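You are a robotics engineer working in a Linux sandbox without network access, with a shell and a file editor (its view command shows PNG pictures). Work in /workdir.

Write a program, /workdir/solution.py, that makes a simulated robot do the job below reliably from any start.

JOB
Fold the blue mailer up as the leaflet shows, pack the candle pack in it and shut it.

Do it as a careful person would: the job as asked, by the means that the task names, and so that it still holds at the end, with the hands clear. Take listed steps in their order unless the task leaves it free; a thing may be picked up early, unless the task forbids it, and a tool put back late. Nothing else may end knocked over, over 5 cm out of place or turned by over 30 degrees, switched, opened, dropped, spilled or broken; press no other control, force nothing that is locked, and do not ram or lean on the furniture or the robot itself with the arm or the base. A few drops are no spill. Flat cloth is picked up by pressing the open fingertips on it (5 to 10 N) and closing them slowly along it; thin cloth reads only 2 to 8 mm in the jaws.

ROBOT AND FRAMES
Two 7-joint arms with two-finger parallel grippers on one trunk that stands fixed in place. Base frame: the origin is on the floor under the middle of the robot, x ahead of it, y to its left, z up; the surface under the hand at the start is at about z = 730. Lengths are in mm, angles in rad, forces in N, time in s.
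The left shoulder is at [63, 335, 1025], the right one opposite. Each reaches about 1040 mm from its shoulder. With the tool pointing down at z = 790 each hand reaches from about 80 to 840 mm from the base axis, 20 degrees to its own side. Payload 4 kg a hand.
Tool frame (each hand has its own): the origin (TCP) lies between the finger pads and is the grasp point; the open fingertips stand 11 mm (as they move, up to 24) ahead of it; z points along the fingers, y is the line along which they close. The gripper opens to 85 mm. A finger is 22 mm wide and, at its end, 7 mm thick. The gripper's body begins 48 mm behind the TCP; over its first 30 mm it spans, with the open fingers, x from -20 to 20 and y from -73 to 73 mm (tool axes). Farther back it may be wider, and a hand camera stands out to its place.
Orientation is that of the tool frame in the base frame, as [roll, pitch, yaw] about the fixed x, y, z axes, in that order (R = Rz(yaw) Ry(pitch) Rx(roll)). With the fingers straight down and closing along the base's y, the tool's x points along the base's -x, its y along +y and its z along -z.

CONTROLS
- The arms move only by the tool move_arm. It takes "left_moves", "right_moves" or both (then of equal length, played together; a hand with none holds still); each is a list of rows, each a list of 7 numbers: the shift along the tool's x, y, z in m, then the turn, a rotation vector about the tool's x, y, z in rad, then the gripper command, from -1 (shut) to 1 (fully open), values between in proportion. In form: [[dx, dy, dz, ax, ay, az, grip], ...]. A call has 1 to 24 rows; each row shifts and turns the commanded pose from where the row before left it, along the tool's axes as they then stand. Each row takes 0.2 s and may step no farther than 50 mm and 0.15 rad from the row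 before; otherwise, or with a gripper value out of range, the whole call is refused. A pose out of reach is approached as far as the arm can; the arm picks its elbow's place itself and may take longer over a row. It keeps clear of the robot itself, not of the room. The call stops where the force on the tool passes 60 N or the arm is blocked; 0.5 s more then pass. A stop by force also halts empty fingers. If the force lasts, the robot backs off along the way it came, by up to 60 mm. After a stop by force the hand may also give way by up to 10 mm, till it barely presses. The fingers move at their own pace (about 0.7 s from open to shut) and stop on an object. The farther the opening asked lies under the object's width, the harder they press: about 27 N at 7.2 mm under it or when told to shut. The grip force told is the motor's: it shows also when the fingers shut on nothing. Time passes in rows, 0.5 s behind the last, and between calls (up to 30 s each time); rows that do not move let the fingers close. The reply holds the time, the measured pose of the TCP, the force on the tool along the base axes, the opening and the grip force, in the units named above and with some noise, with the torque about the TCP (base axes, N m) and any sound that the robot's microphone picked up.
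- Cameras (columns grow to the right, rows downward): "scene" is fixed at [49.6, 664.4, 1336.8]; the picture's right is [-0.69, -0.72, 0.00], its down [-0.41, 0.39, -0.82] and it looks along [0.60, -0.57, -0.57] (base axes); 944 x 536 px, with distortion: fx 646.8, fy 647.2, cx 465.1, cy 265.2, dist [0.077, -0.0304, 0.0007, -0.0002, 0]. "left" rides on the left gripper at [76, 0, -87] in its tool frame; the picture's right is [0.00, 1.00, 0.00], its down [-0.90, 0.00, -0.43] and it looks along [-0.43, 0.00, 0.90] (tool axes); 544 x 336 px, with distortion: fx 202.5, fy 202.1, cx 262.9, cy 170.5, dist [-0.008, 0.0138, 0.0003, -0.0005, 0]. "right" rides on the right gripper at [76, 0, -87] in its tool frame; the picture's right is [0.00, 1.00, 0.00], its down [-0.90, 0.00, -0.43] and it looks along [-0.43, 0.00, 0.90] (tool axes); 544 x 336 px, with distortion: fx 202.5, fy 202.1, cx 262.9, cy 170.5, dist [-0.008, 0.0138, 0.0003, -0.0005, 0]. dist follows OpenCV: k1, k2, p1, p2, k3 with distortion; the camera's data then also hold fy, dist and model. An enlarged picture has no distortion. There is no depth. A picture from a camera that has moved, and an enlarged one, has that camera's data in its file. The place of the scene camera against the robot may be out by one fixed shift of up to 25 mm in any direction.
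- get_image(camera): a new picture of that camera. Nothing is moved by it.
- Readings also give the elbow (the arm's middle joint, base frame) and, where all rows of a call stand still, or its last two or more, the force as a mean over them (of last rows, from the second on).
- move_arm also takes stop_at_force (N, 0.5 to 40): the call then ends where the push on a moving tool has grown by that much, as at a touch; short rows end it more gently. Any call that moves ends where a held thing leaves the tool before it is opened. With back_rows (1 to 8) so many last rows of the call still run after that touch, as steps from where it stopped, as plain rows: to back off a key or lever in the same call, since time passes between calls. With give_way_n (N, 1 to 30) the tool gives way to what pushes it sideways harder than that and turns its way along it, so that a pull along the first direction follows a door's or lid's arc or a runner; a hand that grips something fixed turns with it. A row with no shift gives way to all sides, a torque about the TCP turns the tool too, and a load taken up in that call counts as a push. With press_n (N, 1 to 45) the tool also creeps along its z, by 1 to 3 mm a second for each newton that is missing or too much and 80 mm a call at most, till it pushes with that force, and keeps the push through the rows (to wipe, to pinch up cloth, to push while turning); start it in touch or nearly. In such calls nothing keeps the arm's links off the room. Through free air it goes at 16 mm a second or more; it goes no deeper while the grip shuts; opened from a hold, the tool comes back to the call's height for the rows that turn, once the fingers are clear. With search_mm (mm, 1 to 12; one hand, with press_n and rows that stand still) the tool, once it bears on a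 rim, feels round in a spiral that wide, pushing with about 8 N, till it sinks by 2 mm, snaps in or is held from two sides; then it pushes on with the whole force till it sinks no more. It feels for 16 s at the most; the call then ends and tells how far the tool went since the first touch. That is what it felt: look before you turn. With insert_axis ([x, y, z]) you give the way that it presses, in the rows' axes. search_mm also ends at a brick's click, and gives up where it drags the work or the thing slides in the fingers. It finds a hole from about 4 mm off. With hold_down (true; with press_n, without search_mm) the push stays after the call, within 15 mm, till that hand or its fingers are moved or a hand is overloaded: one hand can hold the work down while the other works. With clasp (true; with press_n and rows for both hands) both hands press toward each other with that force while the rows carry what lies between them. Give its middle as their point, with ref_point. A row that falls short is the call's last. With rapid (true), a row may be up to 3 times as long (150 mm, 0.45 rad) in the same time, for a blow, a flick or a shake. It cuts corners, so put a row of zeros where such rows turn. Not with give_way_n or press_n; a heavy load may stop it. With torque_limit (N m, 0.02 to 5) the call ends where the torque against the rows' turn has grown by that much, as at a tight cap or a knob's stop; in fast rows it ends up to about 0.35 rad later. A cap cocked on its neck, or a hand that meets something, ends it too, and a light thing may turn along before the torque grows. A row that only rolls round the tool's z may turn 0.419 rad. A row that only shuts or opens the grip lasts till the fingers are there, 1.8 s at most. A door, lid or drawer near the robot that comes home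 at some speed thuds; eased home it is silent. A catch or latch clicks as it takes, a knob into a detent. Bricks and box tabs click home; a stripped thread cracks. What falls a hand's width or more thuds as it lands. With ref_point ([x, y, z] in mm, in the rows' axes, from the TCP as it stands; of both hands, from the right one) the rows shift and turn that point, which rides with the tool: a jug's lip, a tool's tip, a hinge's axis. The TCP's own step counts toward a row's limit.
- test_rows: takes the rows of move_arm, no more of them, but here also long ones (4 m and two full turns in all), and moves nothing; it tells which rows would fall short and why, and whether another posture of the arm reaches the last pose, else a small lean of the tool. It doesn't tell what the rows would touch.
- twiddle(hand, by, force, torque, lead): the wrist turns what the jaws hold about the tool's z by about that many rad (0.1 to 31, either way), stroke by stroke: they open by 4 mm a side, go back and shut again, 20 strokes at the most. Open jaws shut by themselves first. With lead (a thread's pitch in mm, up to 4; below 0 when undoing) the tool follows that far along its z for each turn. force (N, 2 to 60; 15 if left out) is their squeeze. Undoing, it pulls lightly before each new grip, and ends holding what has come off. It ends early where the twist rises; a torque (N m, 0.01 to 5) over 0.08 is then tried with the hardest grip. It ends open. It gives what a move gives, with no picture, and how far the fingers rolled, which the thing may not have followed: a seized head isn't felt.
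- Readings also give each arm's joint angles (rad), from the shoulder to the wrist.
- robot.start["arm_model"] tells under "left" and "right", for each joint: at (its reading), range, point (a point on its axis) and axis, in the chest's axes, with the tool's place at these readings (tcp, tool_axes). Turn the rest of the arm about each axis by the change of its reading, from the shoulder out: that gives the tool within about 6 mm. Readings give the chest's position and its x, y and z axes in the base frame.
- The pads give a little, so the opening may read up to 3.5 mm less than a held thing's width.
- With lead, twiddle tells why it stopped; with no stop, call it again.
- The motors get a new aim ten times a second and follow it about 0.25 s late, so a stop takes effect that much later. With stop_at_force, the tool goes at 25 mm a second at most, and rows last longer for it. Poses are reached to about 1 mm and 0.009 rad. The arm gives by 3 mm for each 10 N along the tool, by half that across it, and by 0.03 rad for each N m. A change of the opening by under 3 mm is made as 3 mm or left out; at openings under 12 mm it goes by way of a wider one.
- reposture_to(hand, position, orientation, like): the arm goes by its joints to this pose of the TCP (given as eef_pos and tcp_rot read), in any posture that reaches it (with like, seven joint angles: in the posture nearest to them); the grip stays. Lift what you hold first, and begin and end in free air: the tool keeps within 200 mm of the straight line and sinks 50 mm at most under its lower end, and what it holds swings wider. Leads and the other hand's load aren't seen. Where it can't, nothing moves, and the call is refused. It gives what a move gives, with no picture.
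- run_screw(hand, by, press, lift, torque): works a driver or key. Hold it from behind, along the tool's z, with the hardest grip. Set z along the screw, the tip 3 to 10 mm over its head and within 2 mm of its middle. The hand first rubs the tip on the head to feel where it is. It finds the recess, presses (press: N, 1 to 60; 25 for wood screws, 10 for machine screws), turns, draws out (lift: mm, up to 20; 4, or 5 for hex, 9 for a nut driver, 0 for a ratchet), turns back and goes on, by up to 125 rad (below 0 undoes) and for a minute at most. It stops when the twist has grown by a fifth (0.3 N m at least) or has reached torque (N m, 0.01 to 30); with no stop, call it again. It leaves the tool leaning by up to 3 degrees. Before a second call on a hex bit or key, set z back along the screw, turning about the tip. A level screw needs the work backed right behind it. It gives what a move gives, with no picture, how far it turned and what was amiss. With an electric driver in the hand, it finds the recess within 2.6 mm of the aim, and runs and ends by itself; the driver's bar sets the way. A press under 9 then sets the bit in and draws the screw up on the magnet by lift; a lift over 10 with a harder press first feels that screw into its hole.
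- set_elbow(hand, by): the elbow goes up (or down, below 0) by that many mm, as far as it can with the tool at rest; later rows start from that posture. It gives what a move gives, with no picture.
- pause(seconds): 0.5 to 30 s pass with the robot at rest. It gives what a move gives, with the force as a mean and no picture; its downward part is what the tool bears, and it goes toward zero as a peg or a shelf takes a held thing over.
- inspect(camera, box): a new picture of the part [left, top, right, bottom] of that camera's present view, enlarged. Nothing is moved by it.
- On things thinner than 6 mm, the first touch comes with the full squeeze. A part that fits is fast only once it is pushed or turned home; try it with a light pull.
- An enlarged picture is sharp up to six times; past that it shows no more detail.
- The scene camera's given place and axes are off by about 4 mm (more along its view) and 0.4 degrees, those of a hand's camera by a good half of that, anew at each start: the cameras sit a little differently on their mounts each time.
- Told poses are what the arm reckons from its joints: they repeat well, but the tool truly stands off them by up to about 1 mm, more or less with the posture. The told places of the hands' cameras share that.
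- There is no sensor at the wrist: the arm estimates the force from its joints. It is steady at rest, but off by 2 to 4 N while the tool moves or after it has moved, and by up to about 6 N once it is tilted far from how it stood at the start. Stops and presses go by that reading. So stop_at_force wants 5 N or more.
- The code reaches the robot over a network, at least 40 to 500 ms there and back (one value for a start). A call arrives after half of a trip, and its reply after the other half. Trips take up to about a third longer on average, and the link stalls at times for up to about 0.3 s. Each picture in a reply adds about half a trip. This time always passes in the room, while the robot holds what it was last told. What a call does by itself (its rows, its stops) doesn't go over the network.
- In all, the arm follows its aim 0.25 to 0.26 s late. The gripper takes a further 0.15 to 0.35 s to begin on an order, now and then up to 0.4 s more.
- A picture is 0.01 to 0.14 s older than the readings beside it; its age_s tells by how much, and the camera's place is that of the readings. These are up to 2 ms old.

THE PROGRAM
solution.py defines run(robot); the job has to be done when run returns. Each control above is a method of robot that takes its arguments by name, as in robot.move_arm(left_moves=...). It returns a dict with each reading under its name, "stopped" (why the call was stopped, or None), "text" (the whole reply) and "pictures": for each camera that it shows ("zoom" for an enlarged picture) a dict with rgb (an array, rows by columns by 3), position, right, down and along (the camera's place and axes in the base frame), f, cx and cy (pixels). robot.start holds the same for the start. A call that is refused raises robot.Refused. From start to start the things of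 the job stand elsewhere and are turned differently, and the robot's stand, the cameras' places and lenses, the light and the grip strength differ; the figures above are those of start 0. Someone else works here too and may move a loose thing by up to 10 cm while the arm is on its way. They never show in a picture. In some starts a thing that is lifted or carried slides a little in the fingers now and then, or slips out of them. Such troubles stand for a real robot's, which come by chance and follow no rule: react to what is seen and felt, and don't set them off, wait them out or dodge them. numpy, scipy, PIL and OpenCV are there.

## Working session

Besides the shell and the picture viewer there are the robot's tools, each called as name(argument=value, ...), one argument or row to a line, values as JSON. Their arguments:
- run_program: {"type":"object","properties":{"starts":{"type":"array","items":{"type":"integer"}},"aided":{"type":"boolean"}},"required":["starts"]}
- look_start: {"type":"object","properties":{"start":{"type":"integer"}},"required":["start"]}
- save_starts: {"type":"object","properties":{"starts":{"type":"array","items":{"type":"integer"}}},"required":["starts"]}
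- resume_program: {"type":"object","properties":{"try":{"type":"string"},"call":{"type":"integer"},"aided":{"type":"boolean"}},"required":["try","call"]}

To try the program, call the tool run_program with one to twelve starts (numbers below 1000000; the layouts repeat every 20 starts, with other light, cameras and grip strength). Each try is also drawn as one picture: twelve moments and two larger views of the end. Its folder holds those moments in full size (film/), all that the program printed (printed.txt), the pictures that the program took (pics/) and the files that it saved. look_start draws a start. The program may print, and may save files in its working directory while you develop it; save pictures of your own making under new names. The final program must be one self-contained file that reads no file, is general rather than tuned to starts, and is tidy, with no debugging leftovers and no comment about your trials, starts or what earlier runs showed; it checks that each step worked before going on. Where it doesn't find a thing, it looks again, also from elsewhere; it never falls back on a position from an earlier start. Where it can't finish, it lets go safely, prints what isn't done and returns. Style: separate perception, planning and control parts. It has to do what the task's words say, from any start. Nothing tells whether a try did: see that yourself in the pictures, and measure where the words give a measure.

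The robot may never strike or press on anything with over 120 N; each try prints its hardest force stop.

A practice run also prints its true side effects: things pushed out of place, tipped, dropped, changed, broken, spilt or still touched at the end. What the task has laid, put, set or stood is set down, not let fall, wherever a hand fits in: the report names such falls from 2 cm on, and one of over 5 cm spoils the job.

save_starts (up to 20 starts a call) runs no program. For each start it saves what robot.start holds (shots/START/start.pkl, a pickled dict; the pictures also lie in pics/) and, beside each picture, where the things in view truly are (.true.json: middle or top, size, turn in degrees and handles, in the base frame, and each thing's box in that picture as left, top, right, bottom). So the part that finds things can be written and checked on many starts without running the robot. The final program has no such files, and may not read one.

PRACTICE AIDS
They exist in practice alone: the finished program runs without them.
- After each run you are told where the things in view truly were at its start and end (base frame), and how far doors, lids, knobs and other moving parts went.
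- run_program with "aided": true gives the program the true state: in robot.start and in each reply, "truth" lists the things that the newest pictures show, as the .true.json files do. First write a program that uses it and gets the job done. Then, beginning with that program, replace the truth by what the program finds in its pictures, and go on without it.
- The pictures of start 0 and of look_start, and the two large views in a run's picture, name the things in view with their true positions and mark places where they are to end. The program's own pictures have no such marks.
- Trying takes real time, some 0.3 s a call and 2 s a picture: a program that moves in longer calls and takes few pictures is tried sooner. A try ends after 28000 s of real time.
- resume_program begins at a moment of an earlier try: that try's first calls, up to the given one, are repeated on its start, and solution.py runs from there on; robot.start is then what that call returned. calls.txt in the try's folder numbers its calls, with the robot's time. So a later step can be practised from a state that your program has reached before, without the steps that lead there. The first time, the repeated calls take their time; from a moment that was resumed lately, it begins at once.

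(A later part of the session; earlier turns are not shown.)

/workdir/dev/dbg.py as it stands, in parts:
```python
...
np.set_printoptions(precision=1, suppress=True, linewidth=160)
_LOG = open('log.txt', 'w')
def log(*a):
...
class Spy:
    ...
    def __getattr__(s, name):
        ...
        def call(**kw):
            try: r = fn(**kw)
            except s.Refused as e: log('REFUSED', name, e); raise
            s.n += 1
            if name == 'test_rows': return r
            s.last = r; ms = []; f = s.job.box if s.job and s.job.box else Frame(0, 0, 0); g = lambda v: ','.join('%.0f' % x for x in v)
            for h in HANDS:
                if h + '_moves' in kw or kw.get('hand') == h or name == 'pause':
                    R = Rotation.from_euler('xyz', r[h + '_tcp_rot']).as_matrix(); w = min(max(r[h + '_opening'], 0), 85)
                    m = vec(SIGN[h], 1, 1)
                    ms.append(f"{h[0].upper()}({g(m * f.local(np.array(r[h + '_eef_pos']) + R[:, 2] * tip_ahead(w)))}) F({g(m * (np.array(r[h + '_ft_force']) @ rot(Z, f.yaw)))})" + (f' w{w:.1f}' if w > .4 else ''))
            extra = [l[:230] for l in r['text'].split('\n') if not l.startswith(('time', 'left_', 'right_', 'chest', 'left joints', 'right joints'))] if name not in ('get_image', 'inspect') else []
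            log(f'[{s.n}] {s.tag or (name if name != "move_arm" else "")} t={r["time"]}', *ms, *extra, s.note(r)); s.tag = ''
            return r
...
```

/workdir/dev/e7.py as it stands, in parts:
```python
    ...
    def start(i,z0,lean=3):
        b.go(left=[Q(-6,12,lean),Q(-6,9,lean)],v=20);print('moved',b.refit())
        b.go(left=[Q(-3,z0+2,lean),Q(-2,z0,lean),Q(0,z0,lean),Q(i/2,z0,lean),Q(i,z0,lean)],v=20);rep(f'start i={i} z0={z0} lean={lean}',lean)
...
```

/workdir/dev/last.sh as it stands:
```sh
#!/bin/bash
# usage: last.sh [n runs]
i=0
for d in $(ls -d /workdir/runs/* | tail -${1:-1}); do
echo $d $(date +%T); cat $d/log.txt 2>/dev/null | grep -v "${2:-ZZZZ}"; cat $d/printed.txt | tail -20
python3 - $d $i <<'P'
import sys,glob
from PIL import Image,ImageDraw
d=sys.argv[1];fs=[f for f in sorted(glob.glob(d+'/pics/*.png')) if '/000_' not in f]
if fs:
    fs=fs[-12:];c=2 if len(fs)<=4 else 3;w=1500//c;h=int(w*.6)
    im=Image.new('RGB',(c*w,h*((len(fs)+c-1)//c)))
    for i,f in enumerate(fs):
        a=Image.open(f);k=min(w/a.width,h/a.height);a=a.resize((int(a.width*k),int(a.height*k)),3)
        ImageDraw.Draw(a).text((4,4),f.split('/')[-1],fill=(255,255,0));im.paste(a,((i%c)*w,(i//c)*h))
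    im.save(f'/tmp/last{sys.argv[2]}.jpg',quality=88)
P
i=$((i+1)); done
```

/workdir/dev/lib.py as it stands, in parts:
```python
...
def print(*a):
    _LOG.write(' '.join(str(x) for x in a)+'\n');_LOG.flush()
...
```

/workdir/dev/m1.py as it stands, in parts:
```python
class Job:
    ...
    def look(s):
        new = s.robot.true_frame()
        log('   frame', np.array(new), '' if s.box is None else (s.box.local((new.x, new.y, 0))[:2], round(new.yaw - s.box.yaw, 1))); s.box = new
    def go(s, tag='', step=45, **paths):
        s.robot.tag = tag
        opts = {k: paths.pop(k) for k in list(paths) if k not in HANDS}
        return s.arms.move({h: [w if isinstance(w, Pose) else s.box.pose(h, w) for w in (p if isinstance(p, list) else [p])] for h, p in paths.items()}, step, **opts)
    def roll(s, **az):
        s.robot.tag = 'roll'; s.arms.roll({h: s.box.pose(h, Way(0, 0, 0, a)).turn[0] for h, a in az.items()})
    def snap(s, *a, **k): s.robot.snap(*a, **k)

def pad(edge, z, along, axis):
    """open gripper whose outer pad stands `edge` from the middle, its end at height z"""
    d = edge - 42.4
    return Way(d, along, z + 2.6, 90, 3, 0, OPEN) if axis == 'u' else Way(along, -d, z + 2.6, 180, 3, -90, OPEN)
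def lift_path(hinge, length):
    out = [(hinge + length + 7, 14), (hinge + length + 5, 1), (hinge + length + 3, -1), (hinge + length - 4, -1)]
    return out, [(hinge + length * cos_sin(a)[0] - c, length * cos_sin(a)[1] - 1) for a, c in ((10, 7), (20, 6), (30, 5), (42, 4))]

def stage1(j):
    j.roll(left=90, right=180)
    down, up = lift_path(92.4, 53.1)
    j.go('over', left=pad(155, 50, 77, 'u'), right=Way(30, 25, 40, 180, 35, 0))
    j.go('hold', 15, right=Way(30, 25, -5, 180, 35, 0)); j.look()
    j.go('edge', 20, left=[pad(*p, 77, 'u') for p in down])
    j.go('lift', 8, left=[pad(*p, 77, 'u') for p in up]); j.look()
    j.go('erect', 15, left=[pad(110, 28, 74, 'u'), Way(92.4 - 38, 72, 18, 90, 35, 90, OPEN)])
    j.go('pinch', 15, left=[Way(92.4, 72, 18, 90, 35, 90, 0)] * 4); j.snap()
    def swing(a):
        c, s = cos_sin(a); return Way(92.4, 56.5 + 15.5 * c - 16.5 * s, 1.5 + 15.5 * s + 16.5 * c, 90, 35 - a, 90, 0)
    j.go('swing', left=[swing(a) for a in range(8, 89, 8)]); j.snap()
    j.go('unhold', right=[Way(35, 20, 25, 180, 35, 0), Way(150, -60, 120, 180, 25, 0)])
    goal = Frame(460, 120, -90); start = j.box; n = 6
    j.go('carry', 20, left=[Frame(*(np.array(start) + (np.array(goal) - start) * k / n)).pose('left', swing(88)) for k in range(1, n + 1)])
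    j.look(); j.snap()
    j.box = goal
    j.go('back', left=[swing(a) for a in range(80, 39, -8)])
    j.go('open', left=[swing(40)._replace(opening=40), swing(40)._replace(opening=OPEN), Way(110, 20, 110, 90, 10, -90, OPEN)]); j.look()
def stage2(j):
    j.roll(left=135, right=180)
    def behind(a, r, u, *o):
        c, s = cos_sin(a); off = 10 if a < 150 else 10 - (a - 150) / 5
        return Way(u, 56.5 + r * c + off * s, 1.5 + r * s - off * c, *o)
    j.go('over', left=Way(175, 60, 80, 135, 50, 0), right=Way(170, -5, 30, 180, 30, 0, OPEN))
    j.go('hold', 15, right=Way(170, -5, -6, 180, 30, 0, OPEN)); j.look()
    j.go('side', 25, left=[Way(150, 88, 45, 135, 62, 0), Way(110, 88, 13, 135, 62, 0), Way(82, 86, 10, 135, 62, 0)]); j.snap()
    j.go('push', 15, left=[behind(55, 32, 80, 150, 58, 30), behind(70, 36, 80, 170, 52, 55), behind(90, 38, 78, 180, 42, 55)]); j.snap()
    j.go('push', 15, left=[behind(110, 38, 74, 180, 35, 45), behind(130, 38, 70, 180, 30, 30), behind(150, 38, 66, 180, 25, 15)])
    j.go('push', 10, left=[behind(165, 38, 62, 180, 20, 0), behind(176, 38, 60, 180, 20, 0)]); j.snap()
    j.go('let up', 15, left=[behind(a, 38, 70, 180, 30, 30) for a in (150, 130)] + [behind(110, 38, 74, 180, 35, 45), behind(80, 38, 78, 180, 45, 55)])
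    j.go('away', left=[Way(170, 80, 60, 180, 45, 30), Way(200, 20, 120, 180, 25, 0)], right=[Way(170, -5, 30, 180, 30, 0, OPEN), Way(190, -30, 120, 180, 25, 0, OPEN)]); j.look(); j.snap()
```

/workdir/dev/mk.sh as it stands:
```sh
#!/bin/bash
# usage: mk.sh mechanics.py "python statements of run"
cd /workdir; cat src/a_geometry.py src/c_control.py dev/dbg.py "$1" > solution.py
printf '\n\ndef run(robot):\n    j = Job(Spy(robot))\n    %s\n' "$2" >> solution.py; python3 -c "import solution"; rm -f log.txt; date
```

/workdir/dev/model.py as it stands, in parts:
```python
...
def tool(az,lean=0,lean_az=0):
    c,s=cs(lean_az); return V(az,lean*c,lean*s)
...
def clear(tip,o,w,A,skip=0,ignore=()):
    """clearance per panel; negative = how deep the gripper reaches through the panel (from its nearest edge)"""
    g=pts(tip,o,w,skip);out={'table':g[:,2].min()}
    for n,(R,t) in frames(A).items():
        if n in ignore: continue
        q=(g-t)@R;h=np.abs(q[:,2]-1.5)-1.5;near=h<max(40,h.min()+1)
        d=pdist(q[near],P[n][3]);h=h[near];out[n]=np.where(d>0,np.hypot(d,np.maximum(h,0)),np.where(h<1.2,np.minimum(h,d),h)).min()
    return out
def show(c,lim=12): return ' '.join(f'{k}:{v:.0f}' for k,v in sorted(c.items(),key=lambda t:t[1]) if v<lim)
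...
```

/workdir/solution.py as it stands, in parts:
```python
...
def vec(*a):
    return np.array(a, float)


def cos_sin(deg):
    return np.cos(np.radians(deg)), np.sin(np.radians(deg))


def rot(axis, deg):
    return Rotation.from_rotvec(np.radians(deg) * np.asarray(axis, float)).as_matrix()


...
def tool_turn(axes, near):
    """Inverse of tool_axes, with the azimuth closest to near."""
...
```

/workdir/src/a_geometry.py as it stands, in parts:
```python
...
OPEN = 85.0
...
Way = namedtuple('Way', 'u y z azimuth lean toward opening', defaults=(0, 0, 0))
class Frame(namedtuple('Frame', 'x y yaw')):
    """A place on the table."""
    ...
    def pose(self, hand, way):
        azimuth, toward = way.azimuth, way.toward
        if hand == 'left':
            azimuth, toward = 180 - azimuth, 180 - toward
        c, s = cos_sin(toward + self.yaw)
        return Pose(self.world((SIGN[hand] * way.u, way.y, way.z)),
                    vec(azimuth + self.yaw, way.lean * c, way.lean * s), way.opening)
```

View /tmp/last0.jpg

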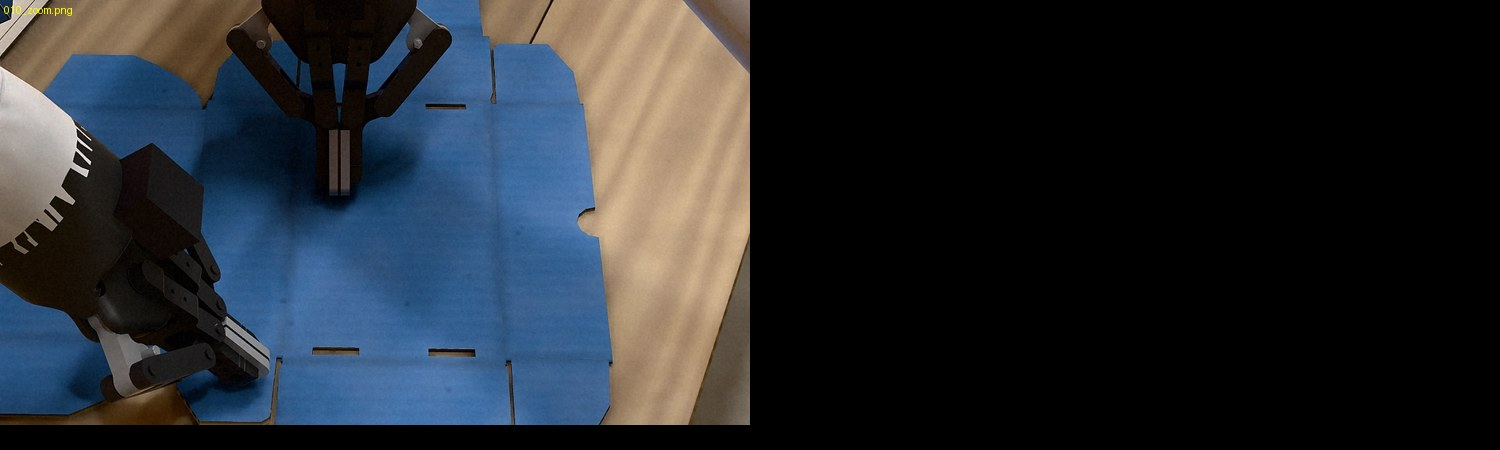

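```bash
cd /workdir && sed -i 's/t={r\["time"\]}/t={r.get("time", "")}/' dev/dbg.py && python3 - <<'E'
s=open('dev/m1.py').read()
s=s.replace("((10, 7), (20, 6), (30, 5), (42, 4))]","((10, 7), (20, 6), (30, 5), (45, 3.5), (60, 2))] + [(hinge + 11, length - 8), (hinge + 4, length - 16)]")
s=s.replace("left=[pad(110, 28, 74, 'u'), Way(92.4 - 38, 72, 18, 90, 35, 90, OPEN)]","left=[Way(92.4 - 40, 72, 18, 90, 35, 90, OPEN)]")
open('dev/m1.py','w').write(s)
E
dev/mk.sh dev/m1.py "stage1(j); stage2(j)"
```

```text
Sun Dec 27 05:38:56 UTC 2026
```

run_program(
  starts=[44],
  aided=true,
)

```text
start 44: the program ran to its end; ended at 43 s after 28 calls; force stops 0; side effects: cb box right inner is still touched; picture: runs/013_start44/film.png
truly, at the start (base frame, mm): blue mailer middle [478.0, 100.0, 731.0], turned -66.0 degrees; candle pack middle [644.0, -190.0, 748.0], turned -6.0 degrees; blue mailer inside top [482.0, 102.0, 733.0], turned -66.0 degrees; blue mailer left front ear middle [355.0, 174.0, 731.0], turned to -0.0 degrees (shut 90.0, open 0.0); blue mailer left outer wall middle [428.0, 213.0, 731.0], turned to -0.0 degrees (shut 90.0, open 0.0); blue mailer left wall top middle [416.0, 241.0, 731.0], turned to 0.0 degrees (shut 90.0, open 0.0); blue mailer front wall middle [402.0, 66.0, 731.0], turned to 0.0 degrees (shut 90.0, open 0.0); blue mailer left inner wall middle [403.0, 269.0, 731.0], turned to 0.0 degrees (shut 90.0, open 0.0); cooker leg middle [510.0, -315.0, 798.0], turned -90.0 degrees; blue mailer right front ear middle [451.0, -41.0, 731.0], turned to -0.0 degrees (shut 90.0, open 0.0); cooker leg middle [555.0, -315.0, 798.0], turned -90.0 degrees; blue mailer right inner wall middle [554.0, -68.0, 731.0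], turned to 0.0 degrees (shut 90.0, open 0.0); blue mailer left back ear middle [506.0, 241.0, 731.0], turned to 0.0 degrees (shut 90.0, open 0.0); blue mailer right wall top middle [541.0, -41.0, 731.0], turned to 0.0 degrees (shut 90.0, open 0.0); cooker leg middle [600.0, -315.0, 798.0], turned -90.0 degrees; blue mailer right outer wall middle [529.0, -13.0, 731.0], turned to -0.0 degrees (shut 90.0, open 0.0)
truly, at the end (base frame, mm): blue mailer middle [452.0, 110.0, 732.0], turned -91.0 degrees; candle pack middle [644.0, -190.0, 748.0], turned -6.0 degrees; blue mailer inside top [456.0, 110.0, 733.0], turned -91.0 degrees; blue mailer right inner wall middle [448.0, -75.0, 731.0], turned to 0.6 degrees (shut 90.0, open 0.0); blue mailer right wall top middle [448.0, -45.0, 731.0], turned to -0.4 degrees (shut 90.0, open 0.0); blue mailer right outer wall middle [449.0, -14.0, 732.0], turned to -0.1 degrees (shut 90.0, open 0.0); blue mailer left back ear middle [524.0, 217.0, 761.0], turned to 48.6 degrees (shut 90.0, open 0.0); blue mailer right front ear middle [366.0, -6.0, 732.0], turned to 0.0 degrees (shut 90.0, open 0.0); blue mailer right back ear middle [528.0, -9.0, 745.0], turned to 0.0 degrees (shut 90.0, open 0.0); blue mailer left inner wall middle [456.0, 294.0, 733.0], turned to -0.0 degrees (shut 90.0, open 0.0); blue mailer left wall top middle [455.0, 264.0, 732.0], turned to -0.0 degrees (shut 90.0, open 0.0); blue mailer left outer wall middle [455.0, 233.0, 732.0], turned to 0.7 degrees (shut 90.0, open 0.0); blue mailer left lid wing middle [607.0, 211.0, 788.0], turned to 0.1 degrees (shut 90.0, open 0.0); link bar middle [562.0, 413.0, 748.0], turned -90.0 degrees; blue mailer left front ear middle [372.0, 229.0, 732.0], turned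 to 0.1 degrees (shut 90.0, open 0.0); blue mailer right lid wing middle [602.0, 2.0, 787.0], turned to -1.2 degrees (shut 90.0, open 0.0)
truly, parts that move: blue mailer left front ear turns from 90 (shut) to 0 (open) degrees: -0 at the start, -0 to 0.1 on the way, 0.1 at the end; blue mailer left outer wall turns from 90 (shut) to 0 (open) degrees: -0 at the start, -0 to 1.8 on the way, 0.7 at the end; blue mailer left wall top turns from 90 (shut) to 0 (open) degrees: 0 at the start, 0 to 0 on the way, -0 at the end; blue mailer front wall turns from 90 (shut) to 0 (open) degrees: 0 at the start, 0 to 0.3 on the way, 0.3 at the end; blue mailer left inner wall turns from 90 (shut) to 0 (open) degrees: 0 at the start, 0 to 0 on the way, -0 at the end; blue mailer right front ear turns from 90 (shut) to 0 (open) degrees: -0 at the start, -0 to -0 on the way, 0 at the end; blue mailer right inner wall turns from 90 (shut) to 0 (open) degrees: 0 at the start, 0 to 0.6 on the way, 0.6 at the end; blue mailer left back ear turns from 90 (shut) to 0 (open) degrees: 0 at the start, 0 to 91.9 on the way, 48.6 at the end
```

```bash
cd /workdir && dev/last.sh 1
```

```text
/workdir/runs/013_start44 05:41:38
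   frame [478.3 100.1 -65.9] 
[1] roll t=3.8 L(117,-102,277) F(-0,-2,-0) w85.0 R(195,-129,304) F(-1,1,0) w85.0 
[2] over t=6.0 L(112,77,53) F(-2,-3,-1) w85.0 R(29,25,41) F(-2,-1,1) 
[3] hold t=7.3 R(30,26,8) F(1,-6,24) -> bm=(0,1,1|-0,0)
   frame [478.7 100.2 -65.9] (array([0.1, 0.3]), np.float64(0.0))
[4] edge t=8.9 L(102,77,2) F(5,-4,-1) w85.0 
[5] lift t=12.3 L(54,77,39) F(-2,-2,-2) w85.0 -> lbe=92
   frame [479.  100.2 -66. ] (array([0.1, 0.3]), np.float64(-0.1))
[6] erect t=14.1 L(52,72,19) F(-0,-2,-0) w85.0 -> lbe=89
[7] pinch t=16.1 L(93,71,18) F(-1,-2,-1) w3.2 -> lbe=90
[8] inspect t= 
[9] swing t=20.0 L(94,45,22) F(-1,6,7) w3.2 -> bm=(0,0,1|1,0) bw=69 lid=-6 rlw=-3
[10] inspect t= 
[11] unhold t=22.0 R(151,-60,120) F(-1,-0,-0) -> bm=(2,-2,1|1,0) lbe=89 lid=-1
[12] carry t=23.6 L(92,59,22) F(-3,-3,6) w4.0 left hand out of reach, approached as far as the arm can: row 5 (row 5: joint 4 at its end (1 is at the shoulder); short by 4.0 mm and 0.07 rad) -> bm=(-1,3,1|-6,0) bw=68 lbe=80
   frame [480.9 102.2 -71.5] (array([-1. ,  2.5]), np.float64(-5.5))
[13] inspect t= 
[14] back t=27.6 L(94,58,23) F(-0,-4,4) w3.2 -> bm=(-3,-8,12|-1,11) bw=31 lbe=91 low=2
[15] open t=31.2 L(110,21,107) F(-1,-2,-2) w85.0 -> bm=(10,-8,1|-1,0) lbe=49 low=1 rlw=-1
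   frame [451.7 109.6 -91.3] (array([10.4, -8.3]), np.float64(-1.3))
[16] roll t=32.4 L(121,27,106) F(-3,-2,-1) w85.0 R(170,37,120) F(0,-0,1) 
[17] over t=36.4 L(169,55,82) F(-2,-2,-0) R(171,-5,30) F(-2,-1,1) w84.8 left hand out of reach, approached as far as the arm can: row 7 (row 7: joint 6, 7 at its end (1 is at the shoulder); short by 12.0 mm and 0.122 rad) 
[18] hold t=37.7 R(170,-5,7) F(2,-6,34) w85.0 -> bm=(0,0,2|0,0) riw=1
   frame [451.7 109.6 -91.3] (array([-0.,  0.]), np.float64(0.0))
[19] side t=38.5 L(169,55,80) F(-2,-1,0) left hand out of reach, approached as far as the arm can: row 1 (row 1: joint 6, 7 at its end (1 is at the shoulder); short by 18.0 mm and 0.105 rad) 
[20] inspect t= 
[21] push t=39.5 L(167,54,79) F(-1,-3,-2) left hand out of reach, approached as far as the arm can: row 1 (row 1: joint 6, 7 at its end (1 is at the shoulder); short by 12.0 mm and 0.052 rad) 
[22] inspect t= 
[23] push t=40.5 L(165,53,79) F(-1,-3,-2) left hand out of reach, approached as far as the arm can: row 1 (row 1: joint 6, 7 at its end (1 is at the shoulder); short by 11.0 mm and 0.087 rad) 
[24] push t=41.3 L(164,51,78) F(-2,-1,-0) left hand out of reach, approached as far as the arm can: row 1 (row 1: joint 6, 7 at its end (1 is at the shoulder); short by 7.0 mm and 0.052 rad) 
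[25] inspect t= 
[26] let up t=42.3 L(163,50,77) F(-2,-1,-1) left hand out of reach, approached as far as the arm can: row 1 (row 1: joint 6, 7 at its end (1 is at the shoulder); short by 12.0 mm and 0.087 rad) 
[27] away t=43.1 L(162,50,77) F(-2,-1,-1) R(170,-5,7) F(1,-5,21) w85.0 left hand out of reach, approached as far as the arm can: row 1 (row 1: joint 6, 7 at its end (1 is at the shoulder); short by 8.0 mm and 0.122 rad) 
   frame [451.8 109.6 -91.3] (array([0. , 0.1]), np.float64(-0.1))
[28] inspect t= 
```

View /tmp/last0.jpg

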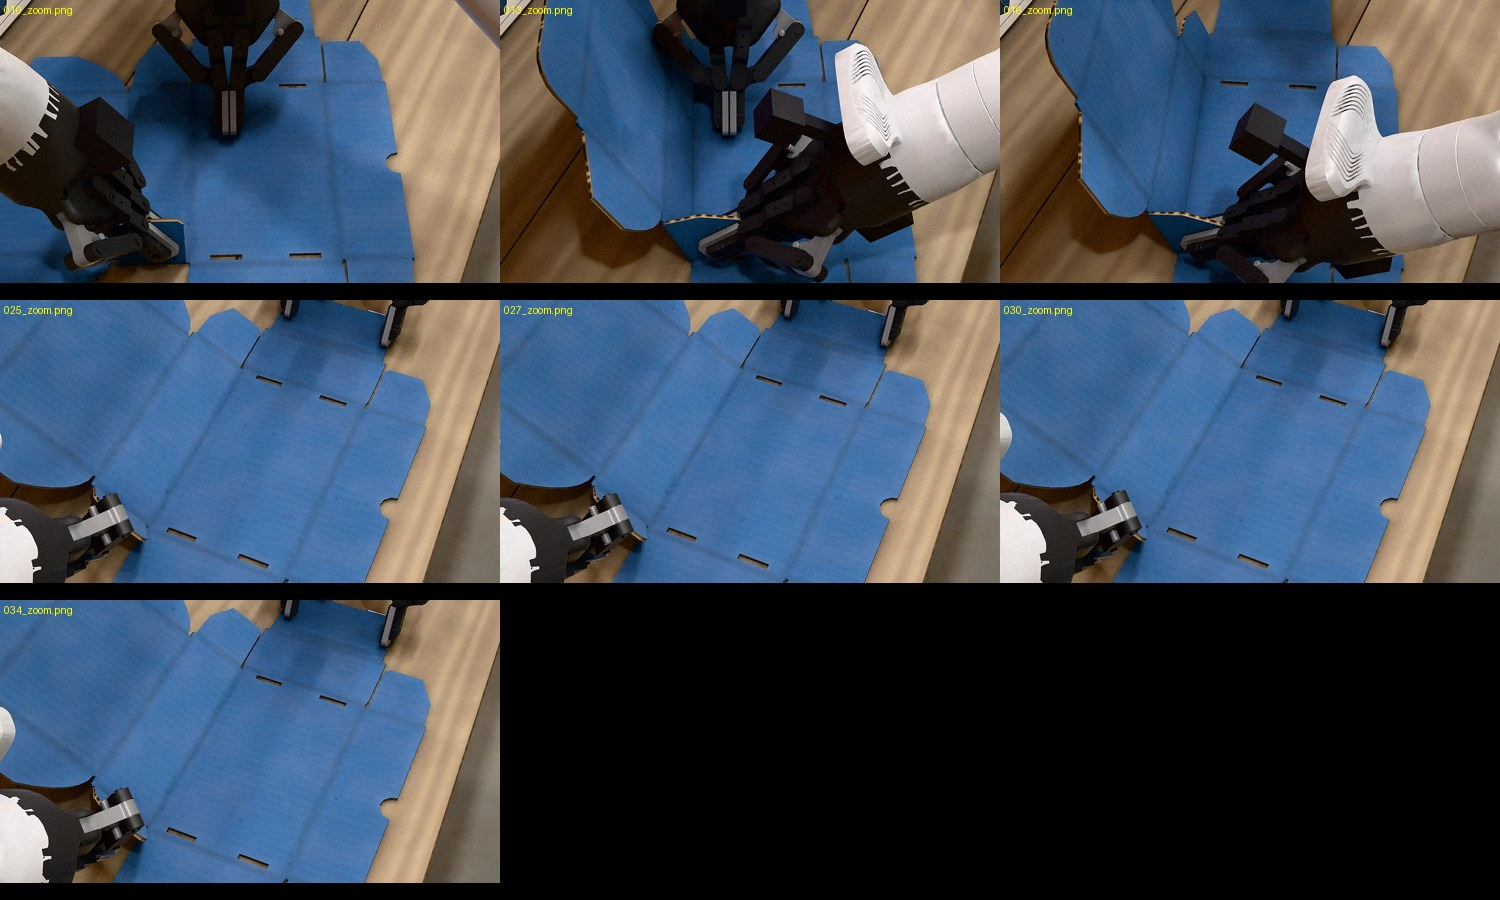

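```bash
cd /workdir && ls runs/013_start44; head -c 1500 runs/013_start44/calls.txt; python3 - <<'E'
import pickle,numpy as np
np.set_printoptions(precision=2,suppress=True,linewidth=200)
s=pickle.load(open('/workdir/shots/0/start.pkl','rb'))
for h in ('left','right'):
    m=s['arm_model'][h]
    for k in m: print(h,k,np.array(m[k]))
E
```

```text
calls.txt
film
film.png
log.txt
pics
printed.txt
solution.py
1 3.8 s move_arm
2 6.0 s move_arm
3 7.3 s move_arm
4 8.9 s move_arm
5 12.3 s move_arm
6 14.1 s move_arm
7 16.1 s move_arm
8 16.2 s inspect
9 20.0 s move_arm
10 20.1 s inspect
11 22.0 s move_arm
12 23.6 s move_arm
13 23.7 s inspect
14 27.6 s move_arm
15 31.2 s move_arm
16 32.4 s move_arm
17 36.4 s move_arm
18 37.7 s move_arm
19 38.5 s move_arm
20 38.6 s inspect
21 39.5 s move_arm
22 39.6 s inspect
23 40.5 s move_arm
24 41.3 s move_arm
25 41.4 s inspect
26 42.3 s move_arm
27 43.1 s move_arm
28 43.3 s inspect
left at [ 0.57  0.58  0.86  1.48 -0.45  1.29 -2.8 ]
left range [[-3.05  3.05]
 [-2.2   2.2 ]
 [-3.05  3.05]
 [ 0.03  2.53]
 [-3.05  3.05]
 [-2.04  2.04]
 [-3.05  3.05]]
left point [[  60.   330.  -128.4]
 [  62.9  334.5    0. ]
 [ 164.   277.3  175.5]
 [ 262.7  209.   348.4]
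 [ 452.8  269.6  287.7]
 [ 548.9  303.   258.2]
 [ 549.   302.8   90.7]]
left axis [[ 0.    0.   -1.  ]
 [ 0.54  0.84  0.  ]
 [ 0.46 -0.3   0.83]
 [-0.18  0.89  0.42]
 [ 0.91  0.32 -0.28]
 [-0.33  0.94 -0.  ]
 [ 0.   -0.   -1.  ]]
left slides [False False False False False False False]
left tcp [549.  302.8 -51.3]
left tool_axes [[-1. -0. -0.]
 [-0.  1. -0.]
 [ 0. -0. -1.]]
right at [-0.07  0.56 -0.71  1.38  0.36  1.33  2.49]
right range [[-3.05  3.05]
 [-2.2   2.2 ]
 [-3.05  3.05]
 [ 0.03  2.53]
 [-3.05  3.05]
 [-2.04  2.04]
 [-3.05  3.05]]
right point [[  60.  -330.  -128.4]
 [  59.6 -335.4    0. ]
 [ 171.1 -349.1  178. ]
 [ 279.9 -351.4  358.2]
 [ 437.5 -223.5  310.3]
 [ 519.1 -160.9  284.9]
 [ 518.9 -160.4  117.4]]
right axis [[ 0.    0.    1.  ]
 [ 0.07  1.    0.  ]
 [-0.53  0.04 -0.85]
 [-0.5   0.79  0.35]
 [-0.77 -0.59  0.24]
 [-0.61  0.79  0.  ]
 [ 0.   -0.    1.  ]]
right slides [False False False False False False False]
right tcp [ 518.9 -160.2  -24.6]
right tool_axes [[-1.  0.  0.]
 [ 0.  1.  0.]
 [-0.  0. -1.]]
```

```bash
cd /workdir && python3 - <<'E'
s=open('dev/m1.py').read()
s=s.replace("Way(30, 25, 40, 180, 35, 0)","Way(30, 25, 40, 180, 38, -40)").replace("Way(30, 25, -5, 180, 35, 0)","Way(30, 25, -5, 180, 38, -40)")
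s=s.replace("90, 35, 90, OPEN)]","90, 45, 90, OPEN)]").replace("90, 35, 90, 0)] * 4","90, 45, 90, 0)] * 4").replace("90, 35 - a, 90, 0)","90, 45 - a, 90, 0)")
s=s.replace("Way(92.4 - 40, 72, 18,","Way(92.4 - 40, 74, 20,").replace("Way(92.4, 72, 18,","Way(92.4, 74, 20,").replace("56.5 + 15.5 * c - 16.5 * s, 1.5 + 15.5 * s + 16.5 * c","56.5 + 17.5 * c - 18.5 * s, 1.5 + 17.5 * s + 18.5 * c")
a=s.index("    j.go('unhold'");b=s.index("def stage2")
s=s[:a]+'''    j.go('back', left=[swing(a) for a in (80, 72, 64, 56, 49, 42)])
    j.go('unhold', right=[Way(35, 20, 25, 180, 38, -40), Way(150, -60, 120, 180, 25, 0)])
    goal = Frame(470, 120, -90); start = j.box; n = 4
    j.go('carry', 20, left=[Frame(*(np.array(start) + (np.array(goal) - start) * k / n)).pose('left', swing(42)) for k in range(1, n + 1)])
    j.box = goal; j.look()
    j.go('open', left=[swing(42)._replace(opening=40), swing(42)._replace(opening=OPEN), Way(110, 40, 110, 90, 0, -90, OPEN)]); j.look()
'''+s[b:]
open('dev/m1.py','w').write(s)
s=open('dev/dbg.py').read()
s=s.replace("""+ (f' w{w:.1f}' if w > .4 else ''))""","""+ (f' w{w:.1f}' if w > .4 else '') + ' q[' + g(np.degrees(r[h + '_joint angles'])) + ']')""")
s=s.replace("            s.last = r; ms = []","            pickle.dump((name, kw, {k: v for k, v in r.items() if k != 'pictures'}), _PK); _PK.flush()\n            s.last = r; ms = []")
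s=s.replace("_LOG = open('log.txt', 'w')","import pickle\n_LOG = open('log.txt', 'w'); _PK = open('calls.pkl', 'wb')")
open('dev/dbg.py','w').write(s)
E
sed -i 's/rm -f log.txt/rm -f log.txt calls.pkl/' dev/mk.sh; dev/mk.sh dev/m1.py "stage1(j); stage2(j)"
```

```text
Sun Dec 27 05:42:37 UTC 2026
```

run_program(
  starts=[44],
  aided=true,
)

```text
start 44: the program ran to its end; ended at 47 s after 27 calls; force stops 1, the hardest at 60 N; side effects: none; picture: runs/014_start44/film.png
truly, at the start (base frame, mm): blue mailer middle [478.0, 100.0, 731.0], turned -66.0 degrees; candle pack middle [644.0, -190.0, 748.0], turned -6.0 degrees; blue mailer inside top [482.0, 102.0, 733.0], turned -66.0 degrees; blue mailer left front ear middle [355.0, 174.0, 731.0], turned to -0.0 degrees (shut 90.0, open 0.0); blue mailer left outer wall middle [428.0, 213.0, 731.0], turned to -0.0 degrees (shut 90.0, open 0.0); blue mailer left wall top middle [416.0, 241.0, 731.0], turned to 0.0 degrees (shut 90.0, open 0.0); blue mailer front wall middle [402.0, 66.0, 731.0], turned to 0.0 degrees (shut 90.0, open 0.0); blue mailer left inner wall middle [403.0, 269.0, 731.0], turned to 0.0 degrees (shut 90.0, open 0.0); cooker leg middle [510.0, -315.0, 798.0], turned -90.0 degrees; blue mailer right front ear middle [451.0, -41.0, 731.0], turned to -0.0 degrees (shut 90.0, open 0.0); cooker leg middle [555.0, -315.0, 798.0], turned -90.0 degrees; blue mailer right inner wall middle [554.0, -68.0, 731.0], turned to 0.0 degrees (shut 90.0, open 0.0); blue mailer left back ear middle [506.0, 241.0, 731.0], turned to 0.0 degrees (shut 90.0, open 0.0); blue mailer right wall top middle [541.0, -41.0, 731.0], turned to 0.0 degrees (shut 90.0, open 0.0); cooker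 leg middle [600.0, -315.0, 798.0], turned -90.0 degrees; blue mailer right outer wall middle [529.0, -13.0, 731.0], turned to -0.0 degrees (shut 90.0, open 0.0)
truly, at the end (base frame, mm): blue mailer middle [444.0, 63.0, 731.0], turned -83.0 degrees; candle pack middle [644.0, -190.0, 748.0], turned -6.0 degrees; blue mailer inside top [448.0, 63.0, 733.0], turned -83.0 degrees; blue mailer right wall top middle [464.0, -91.0, 732.0], turned to 1.3 degrees (shut 90.0, open 0.0); blue mailer right outer wall middle [460.0, -60.0, 732.0], turned to 0.8 degrees (shut 90.0, open 0.0); blue mailer right inner wall middle [468.0, -121.0, 734.0], turned to 0.7 degrees (shut 90.0, open 0.0); blue mailer right front ear middle [377.0, -64.0, 732.0], turned to 1.3 degrees (shut 90.0, open 0.0); blue mailer right back ear middle [536.0, -44.0, 748.0], turned to 0.9 degrees (shut 90.0, open 0.0); blue mailer left inner wall middle [421.0, 246.0, 732.0], turned to 0.2 degrees (shut 90.0, open 0.0); link bar middle [562.0, 413.0, 748.0], turned -90.0 degrees; blue mailer left lid wing middle [573.0, 185.0, 801.0], turned to 1.3 degrees (shut 90.0, open 0.0); blue mailer left back ear middle [496.0, 179.0, 762.0], turned to 48.3 degrees (shut 90.0, open 0.0); blue mailer right lid wing middle [600.0, -23.0, 800.0], turned to 0.0 degrees (shut 90.0, open 0.0); blue mailer left wall top middle [425.0, 216.0, 732.0], turned to 0.3 degrees (shut 90.0, open 0.0); link bar middle [562.0, 453.0, 748.0], turned -90.0 degrees; blue mailer left outer wall middle [429.0, 185.0, 732.0], turned to 0.3 degrees (shut 90.0, open 0.0)
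truly, parts that move: blue mailer left front ear turns from 90 (shut) to 0 (open) degrees: -0 at the start, -0 to 0.1 on the way, 0.1 at the end; blue mailer left outer wall turns from 90 (shut) to 0 (open) degrees: -0 at the start, -1.3 to 0.3 on the way, 0.3 at the end; blue mailer left wall top turns from 90 (shut) to 0 (open) degrees: 0 at the start, 0 to 0.3 on the way, 0.3 at the end; blue mailer front wall turns from 90 (shut) to 0 (open) degrees: 0 at the start, 0 to 0 on the way, 0 at the end; blue mailer left inner wall turns from 90 (shut) to 0 (open) degrees: 0 at the start, 0 to 0.2 on the way, 0.2 at the end; blue mailer right front ear turns from 90 (shut) to 0 (open) degrees: -0 at the start, -0 to 6.3 on the way, 1.3 at the end; blue mailer right inner wall turns from 90 (shut) to 0 (open) degrees: 0 at the start, 0 to 1.2 on the way, 0.7 at the end; blue mailer left back ear turns from 90 (shut) to 0 (open) degrees: 0 at the start, 0 to 90 on the way, 48.3 at the end
```

```bash
cd /workdir && dev/last.sh 1
```

```text
/workdir/runs/014_start44 05:46:05
   frame [478.3 100.1 -65.9] 
[1] roll t=3.8 L(117,-101,277) F(-0,-2,-1) w85.0 q[104,19,95,109,-20,73,-27] R(195,-129,304) F(-1,1,1) w85.0 q[11,19,-23,85,8,77,80] 
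[2] over t=6.2 L(112,77,52) F(-2,-3,-0) w85.0 q[44,48,53,107,-53,52,13] R(30,25,41) F(-2,-1,1) q[5,54,-37,105,0,2,92] 
[3] hold t=7.4 R(30,26,8) F(0,-8,24) q[5,59,-36,105,3,-3,93] -> bm=(-1,1,1|-0,0)
   frame [479.  100.9 -66. ] (array([-0.4,  0.9]), np.float64(-0.1))
[4] edge t=9.0 L(102,77,2) F(6,-3,-0) w85.0 q[42,53,48,107,-59,47,15] 
[5] lift t=12.6 L(53,76,40) F(1,-2,-1) w85.0 q[47,52,52,100,-53,54,4] -> bm=(0,1,1|-0,0) lbe=89
   frame [479.5 100.9 -66.1] (array([0.1, 0.5]), np.float64(-0.2))
[6] erect t=14.6 L(52,73,20) F(3,-3,-2) w85.0 q[17,77,37,47,-49,109,-11] 
[7] pinch t=16.6 L(93,74,20) F(3,-4,-1) w3.2 q[15,75,39,52,-47,109,-5] -> lbe=90
[8] inspect t= 
[9] swing t=20.2 L(92,40,21) F(-0,1,4) w3.2 q[90,71,66,135,-127,21,45] -> bw=84
[10] inspect t= 
[11] back t=23.1 L(93,58,27) F(3,-2,-2) w3.2 q[45,50,50,104,-49,54,4] -> bm=(1,-1,1|1,0) bw=38
[12] unhold t=24.9 R(150,-61,120) F(-3,-2,2) q[-6,44,-36,91,-1,51,92] -> bm=(2,-2,1|0,0) bw=37
[13] carry t=26.3 L(82,89,27) F(-1,-2,1) w3.2 q[39,51,44,96,-42,55,21] -> bm=(-21,-3,1|-23,0)
   frame [468.4 118.5 -89.4] (array([ 1.5, -1.6]), np.float64(0.6))
[14] open t=28.2 L(109,40,110) F(-2,-2,-2) w85.0 q[45,41,50,102,-37,56,21] -> bm=(6,-2,1|1,0) bw=36 lbe=49
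   frame [466.4 113.2 -88.3] (array([ 5.4, -2. ]), np.float64(1.1))
[15] roll t=29.3 L(114,44,111) F(-2,-2,-0) w85.0 q[24,34,17,101,-13,48,43] R(174,13,120) F(-1,-1,1) q[-2,42,-30,91,-7,52,75] 
[16] over t=31.4 L(174,60,80) F(0,-3,-3) q[-31,52,-8,95,-43,65,98] R(170,-5,31) F(-1,-2,1) w85.0 q[-8,51,-35,110,-7,18,84] 
[17] hold t=32.6 R(170,-5,7) F(4,-5,30) w85.0 q[-8,55,-35,110,-6,15,85] -> bm=(0,0,2|0,0) lbe=48
   frame [466.4 113.1 -88.4] (array([ 0.1, -0.1]), np.float64(-0.0))
[18] side t=35.5 L(81,86,10) F(0,-2,-3) q[-28,69,-15,90,-52,60,106] -> bm=(0,0,8|0,3) bw=37 lbe=56 lid=-1 low=-1 rfe=2 riw=1 row=2
[19] inspect t= 
[20] push t=38.2 L(88,79,48) F(14,9,9) q[-5,67,-6,56,-22,91,94] -> bm=(2,0,24|0,10) bw=52 lbe=51 lid=1 llw=-4 rbe=-1 rfe=4 row=5 rwt=4
[21] inspect t= 
[22] push t=40.3 L(86,46,42) F(31,7,17) q[-12,45,-13,102,-29,42,113] -> bm=(9,-16,14|4,7) bw=89 lbe=57 lid=-12 llw=2 rbe=-8 rfe=6 row=7 rwt=0
[23] push t=41.5 L(65,37,41) F(0,-2,0) q[-14,43,-19,109,-31,30,116] stops so far: 1, the hardest at 60 N stopped in row 3 (right hand): the force on the tool passed its limit at 60 N (the readings are from after the stop); the commanded pose is now the measured one -> bm=(53,-37,8|10,4) bw=63 lbe=49 lid=4 llw=7 rbe=-2 rfe=4 row=4 rwt=1
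[24] inspect t= 
[25] let up t=44.7 L(77,71,36) F(2,-2,-1) q[-3,71,-7,51,-19,96,91] stops so far: 1, the hardest at 60 N -> bm=(50,-23,9|5,4) bw=37 lbe=48 lid=0 llw=1 rbe=1
[26] away t=46.7 L(197,18,121) F(-3,-2,-2) q[-24,32,-11,106,-23,51,119] R(194,-27,133) F(-1,-2,1) w85.0 q[-8,34,-36,110,-7,34,77] stops so far: 1, the hardest at 60 N -> bm=(49,-24,1|5,0) low=0 rfe=1 row=1
   frame [444.4  62.7 -82.6] (array([ 49.7, -23.4]), np.float64(5.8))
[27] inspect t= 
```

View /tmp/last0.jpg

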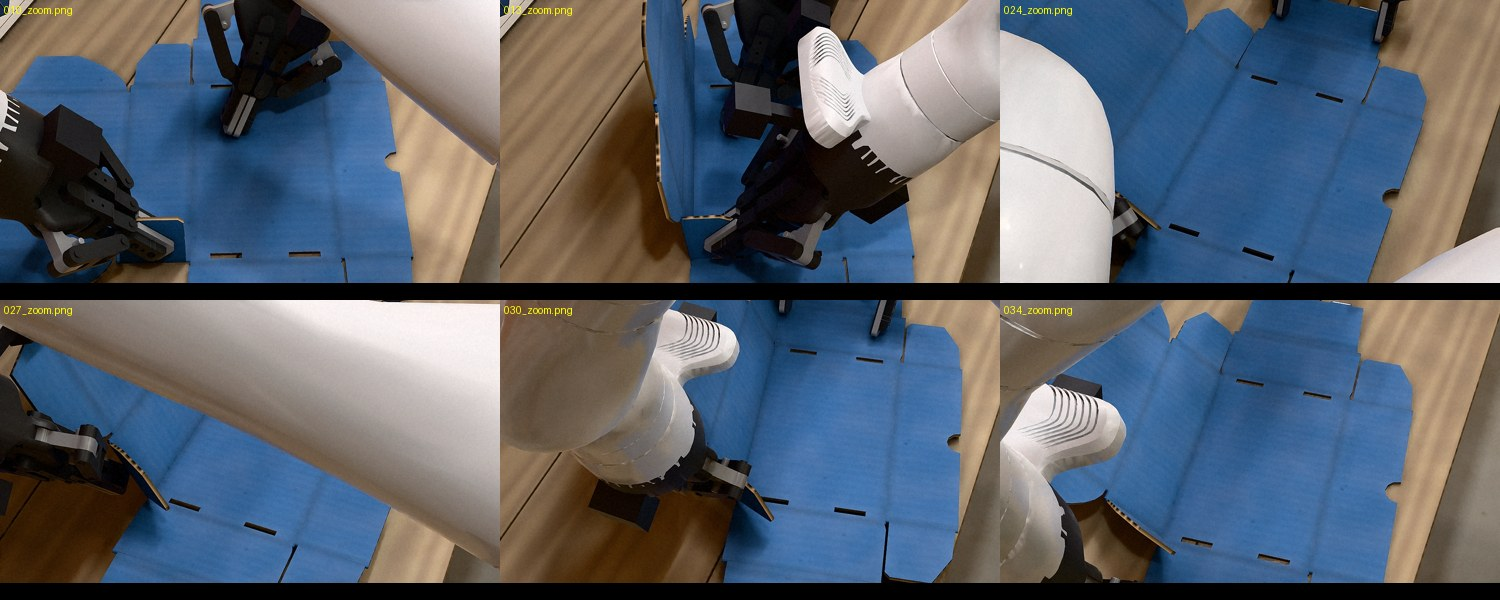

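```bash
cd /workdir && python3 - <<'E'
s=open('dev/m1.py').read()
a=s.index("def stage1")
s=s[:a]+'''def aligned(tip, back, side, opening, near):
    t = tool_turn(np.column_stack([side, np.cross(side, back), -back]), near)
    return Way(*tip, t[0], np.hypot(t[1], t[2]), np.degrees(np.arctan2(t[2], t[1])), opening)
def on_ear(wall, ear, opening=0, off=0, g=37):
    c, s = cos_sin(g); Rw = rot(X, wall); R = Rw @ rot(-Y, ear)
    return aligned(vec(92.4, 56.5, 1.5) + R @ vec(20, 17, off), R @ vec(c, s, 0), R @ vec(-s, c, 0), opening, 90 + wall)
def stage1(j):
    var = int(j.robot.start['left_eef_pos'][0]) != 338
    j.roll(left=90, right=180)
    down, up = lift_path(92.4, 53.1)
    j.go('over', left=pad(155, 50, 77, 'u'), right=Way(30, 25, 40, 180, 38, -40))
    j.go('hold', 15, right=Way(30, 25, -5, 180, 38, -40)); j.look()
    j.go('edge', 20, left=[pad(*p, 77, 'u') for p in down])
    j.go('lift', 8, left=[pad(*p, 77, 'u') for p in up]); j.look()
    j.go('erect', 15, left=on_ear(0, 90, OPEN, 40))
    j.go('pinch', 15, left=[on_ear(0, 90)] * 3)
    j.go('unhold', right=[Way(35, 20, 25, 180, 38, -40), Way(200, -60, 140, 180, 25, 0)])
    goal = Frame(480, 120, -90); start = j.box; n = 4
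    ear = lambda a: np.interp(a, (0, 90, 130, 176), (90, 45, 0, -42) if not var else (90, 20, -10, -42))
    j.go('half', left=[on_ear(a, ear(a)) for a in range(8, 49, 8)])
    j.go('carry', 20, left=[Frame(*(np.array(start) + (np.array(goal) - start) * k / n)).pose('left', on_ear(48, ear(48))) for k in range(1, n + 1)])
    j.box = goal
    for k, rng in enumerate((range(56, 97, 8), range(104, 137, 8), range(144, 161, 8), (168, 176))):
        j.go('over', left=[on_ear(a, ear(a)) for a in rng])
        if k != 2: j.snap()
    j.go('back', left=[on_ear(a, e) for a, e in zip(np.linspace(168, 88, 9), np.linspace(-35, 15, 9))])
    j.go('open', left=[on_ear(88, 15, 30)] * 3)
    w = on_ear(88, 15, 30); j.go('away', left=[w._replace(u=w.u + 60, z=w.z + 45), Way(200, -60, 140, 180, 25, 0)]); j.look(); j.snap()
'''
open('dev/m1.py','w').write(s)
E
dev/mk.sh dev/m1.py "stage1(j)"; python3 - <<'E'
import sys;sys.path.insert(0,'/workdir');sys.path.insert(0,'/workdir/dev')
import solution as S, model as M, numpy as np
for a in range(0,177,16):
    for tab in ((90,45,0,-42),(90,20,-10,-42)):
        e=np.interp(a,(0,90,130,176),tab);w=S.on_ear(a,e)
        print(a,round(e),np.array(w[:6]),M.show(M.clear(w[:3],M.tool(*w[3:6]),3,dict(bw=a,rbe=e),ignore=('rbe',))))
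E
rm -f log.txt calls.pkl
```

```text
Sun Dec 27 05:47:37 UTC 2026
0 90 [92.4 73.5 21.5 90.  37.  90. ] bw:12
0 90 [92.4 73.5 21.5 90.  37.  90. ] bw:12
16 82 [95.2 67.4 25.2 93.6 22.2 72.9] bw:12
16 78 [96.7 67.5 25.  95.7 23.7 64.7] bw:12
32 74 [97.9 60.7 26.8 99.1 14.1 25.2] bw:12
32 65 [100.8  61.3  25.9 104.3  21.   20.6] bw:12
48 66 [100.5  54.3  26.4 106.4  20.7 -23.2] bw:12
48 53 [104.5  56.1  24.8 115.8  29.3  -8.1] bw:12
64 58 [103.   48.7  24.2 115.6  33.1 -39.2] bw:12
64 40 [107.7  52.3  22.4 130.4  39.9 -18.1] row:11 bw:12
80 50 [105.3  44.4  20.9 126.9  45.7 -44.1] row:9 bw:12
80 28 [110.1  50.3  19.9 147.9  48.9 -20.3] row:7 table:10
96 38 [108.1  42.4  17.1 144.1  56.8 -41.5] row:4 table:7
96 16 [111.7  49.4  17.8 167.4  54.8 -19.7] row:5 table:8
112 20 [111.2  43.7  14.7 170.5  63.  -32.7] row:-21 table:3 rwt:11
112 4 [112.4  49.   16.8 187.6  57.3 -18.8] row:2 table:5
128 2 [112.4  45.4  14.4 197.3  62.9 -26.3] row:-15 table:2 riw:6 rwt:7
128 -8 [112.2  48.4  16.7 207.3  56.8 -19.4] row:2 table:5
144 -13 [111.9  45.3  15.1 219.2  60.2 -26.2] row:1 riw:3 table:4 rwt:9
144 -20 [111.2  46.7  17.  224.6  55.1 -23.6] row:4 table:7
160 -27 [110.2  43.7  16.  237.3  56.6 -31.8] row:6 table:9 riw:11
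160 -31 [109.6  44.   17.  239.4  53.8 -31.8] row:7 table:10
176 -42 [107.3  40.5  16.  251.5  54.9 -43.5] row:3 table:6 base:11 bw:12
176 -42 [107.3  40.5  16.  251.5  54.9 -43.5] row:3 table:6 base:11 bw:12
```

```bash
cd /workdir && sed -i 's/(90, 45, 0, -42) if not var else (90, 20, -10, -42)/(90, 20, -12, -44)/' dev/m1.py && dev/mk.sh dev/m1.py "stage1(j)"
```

```text
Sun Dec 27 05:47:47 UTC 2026
```

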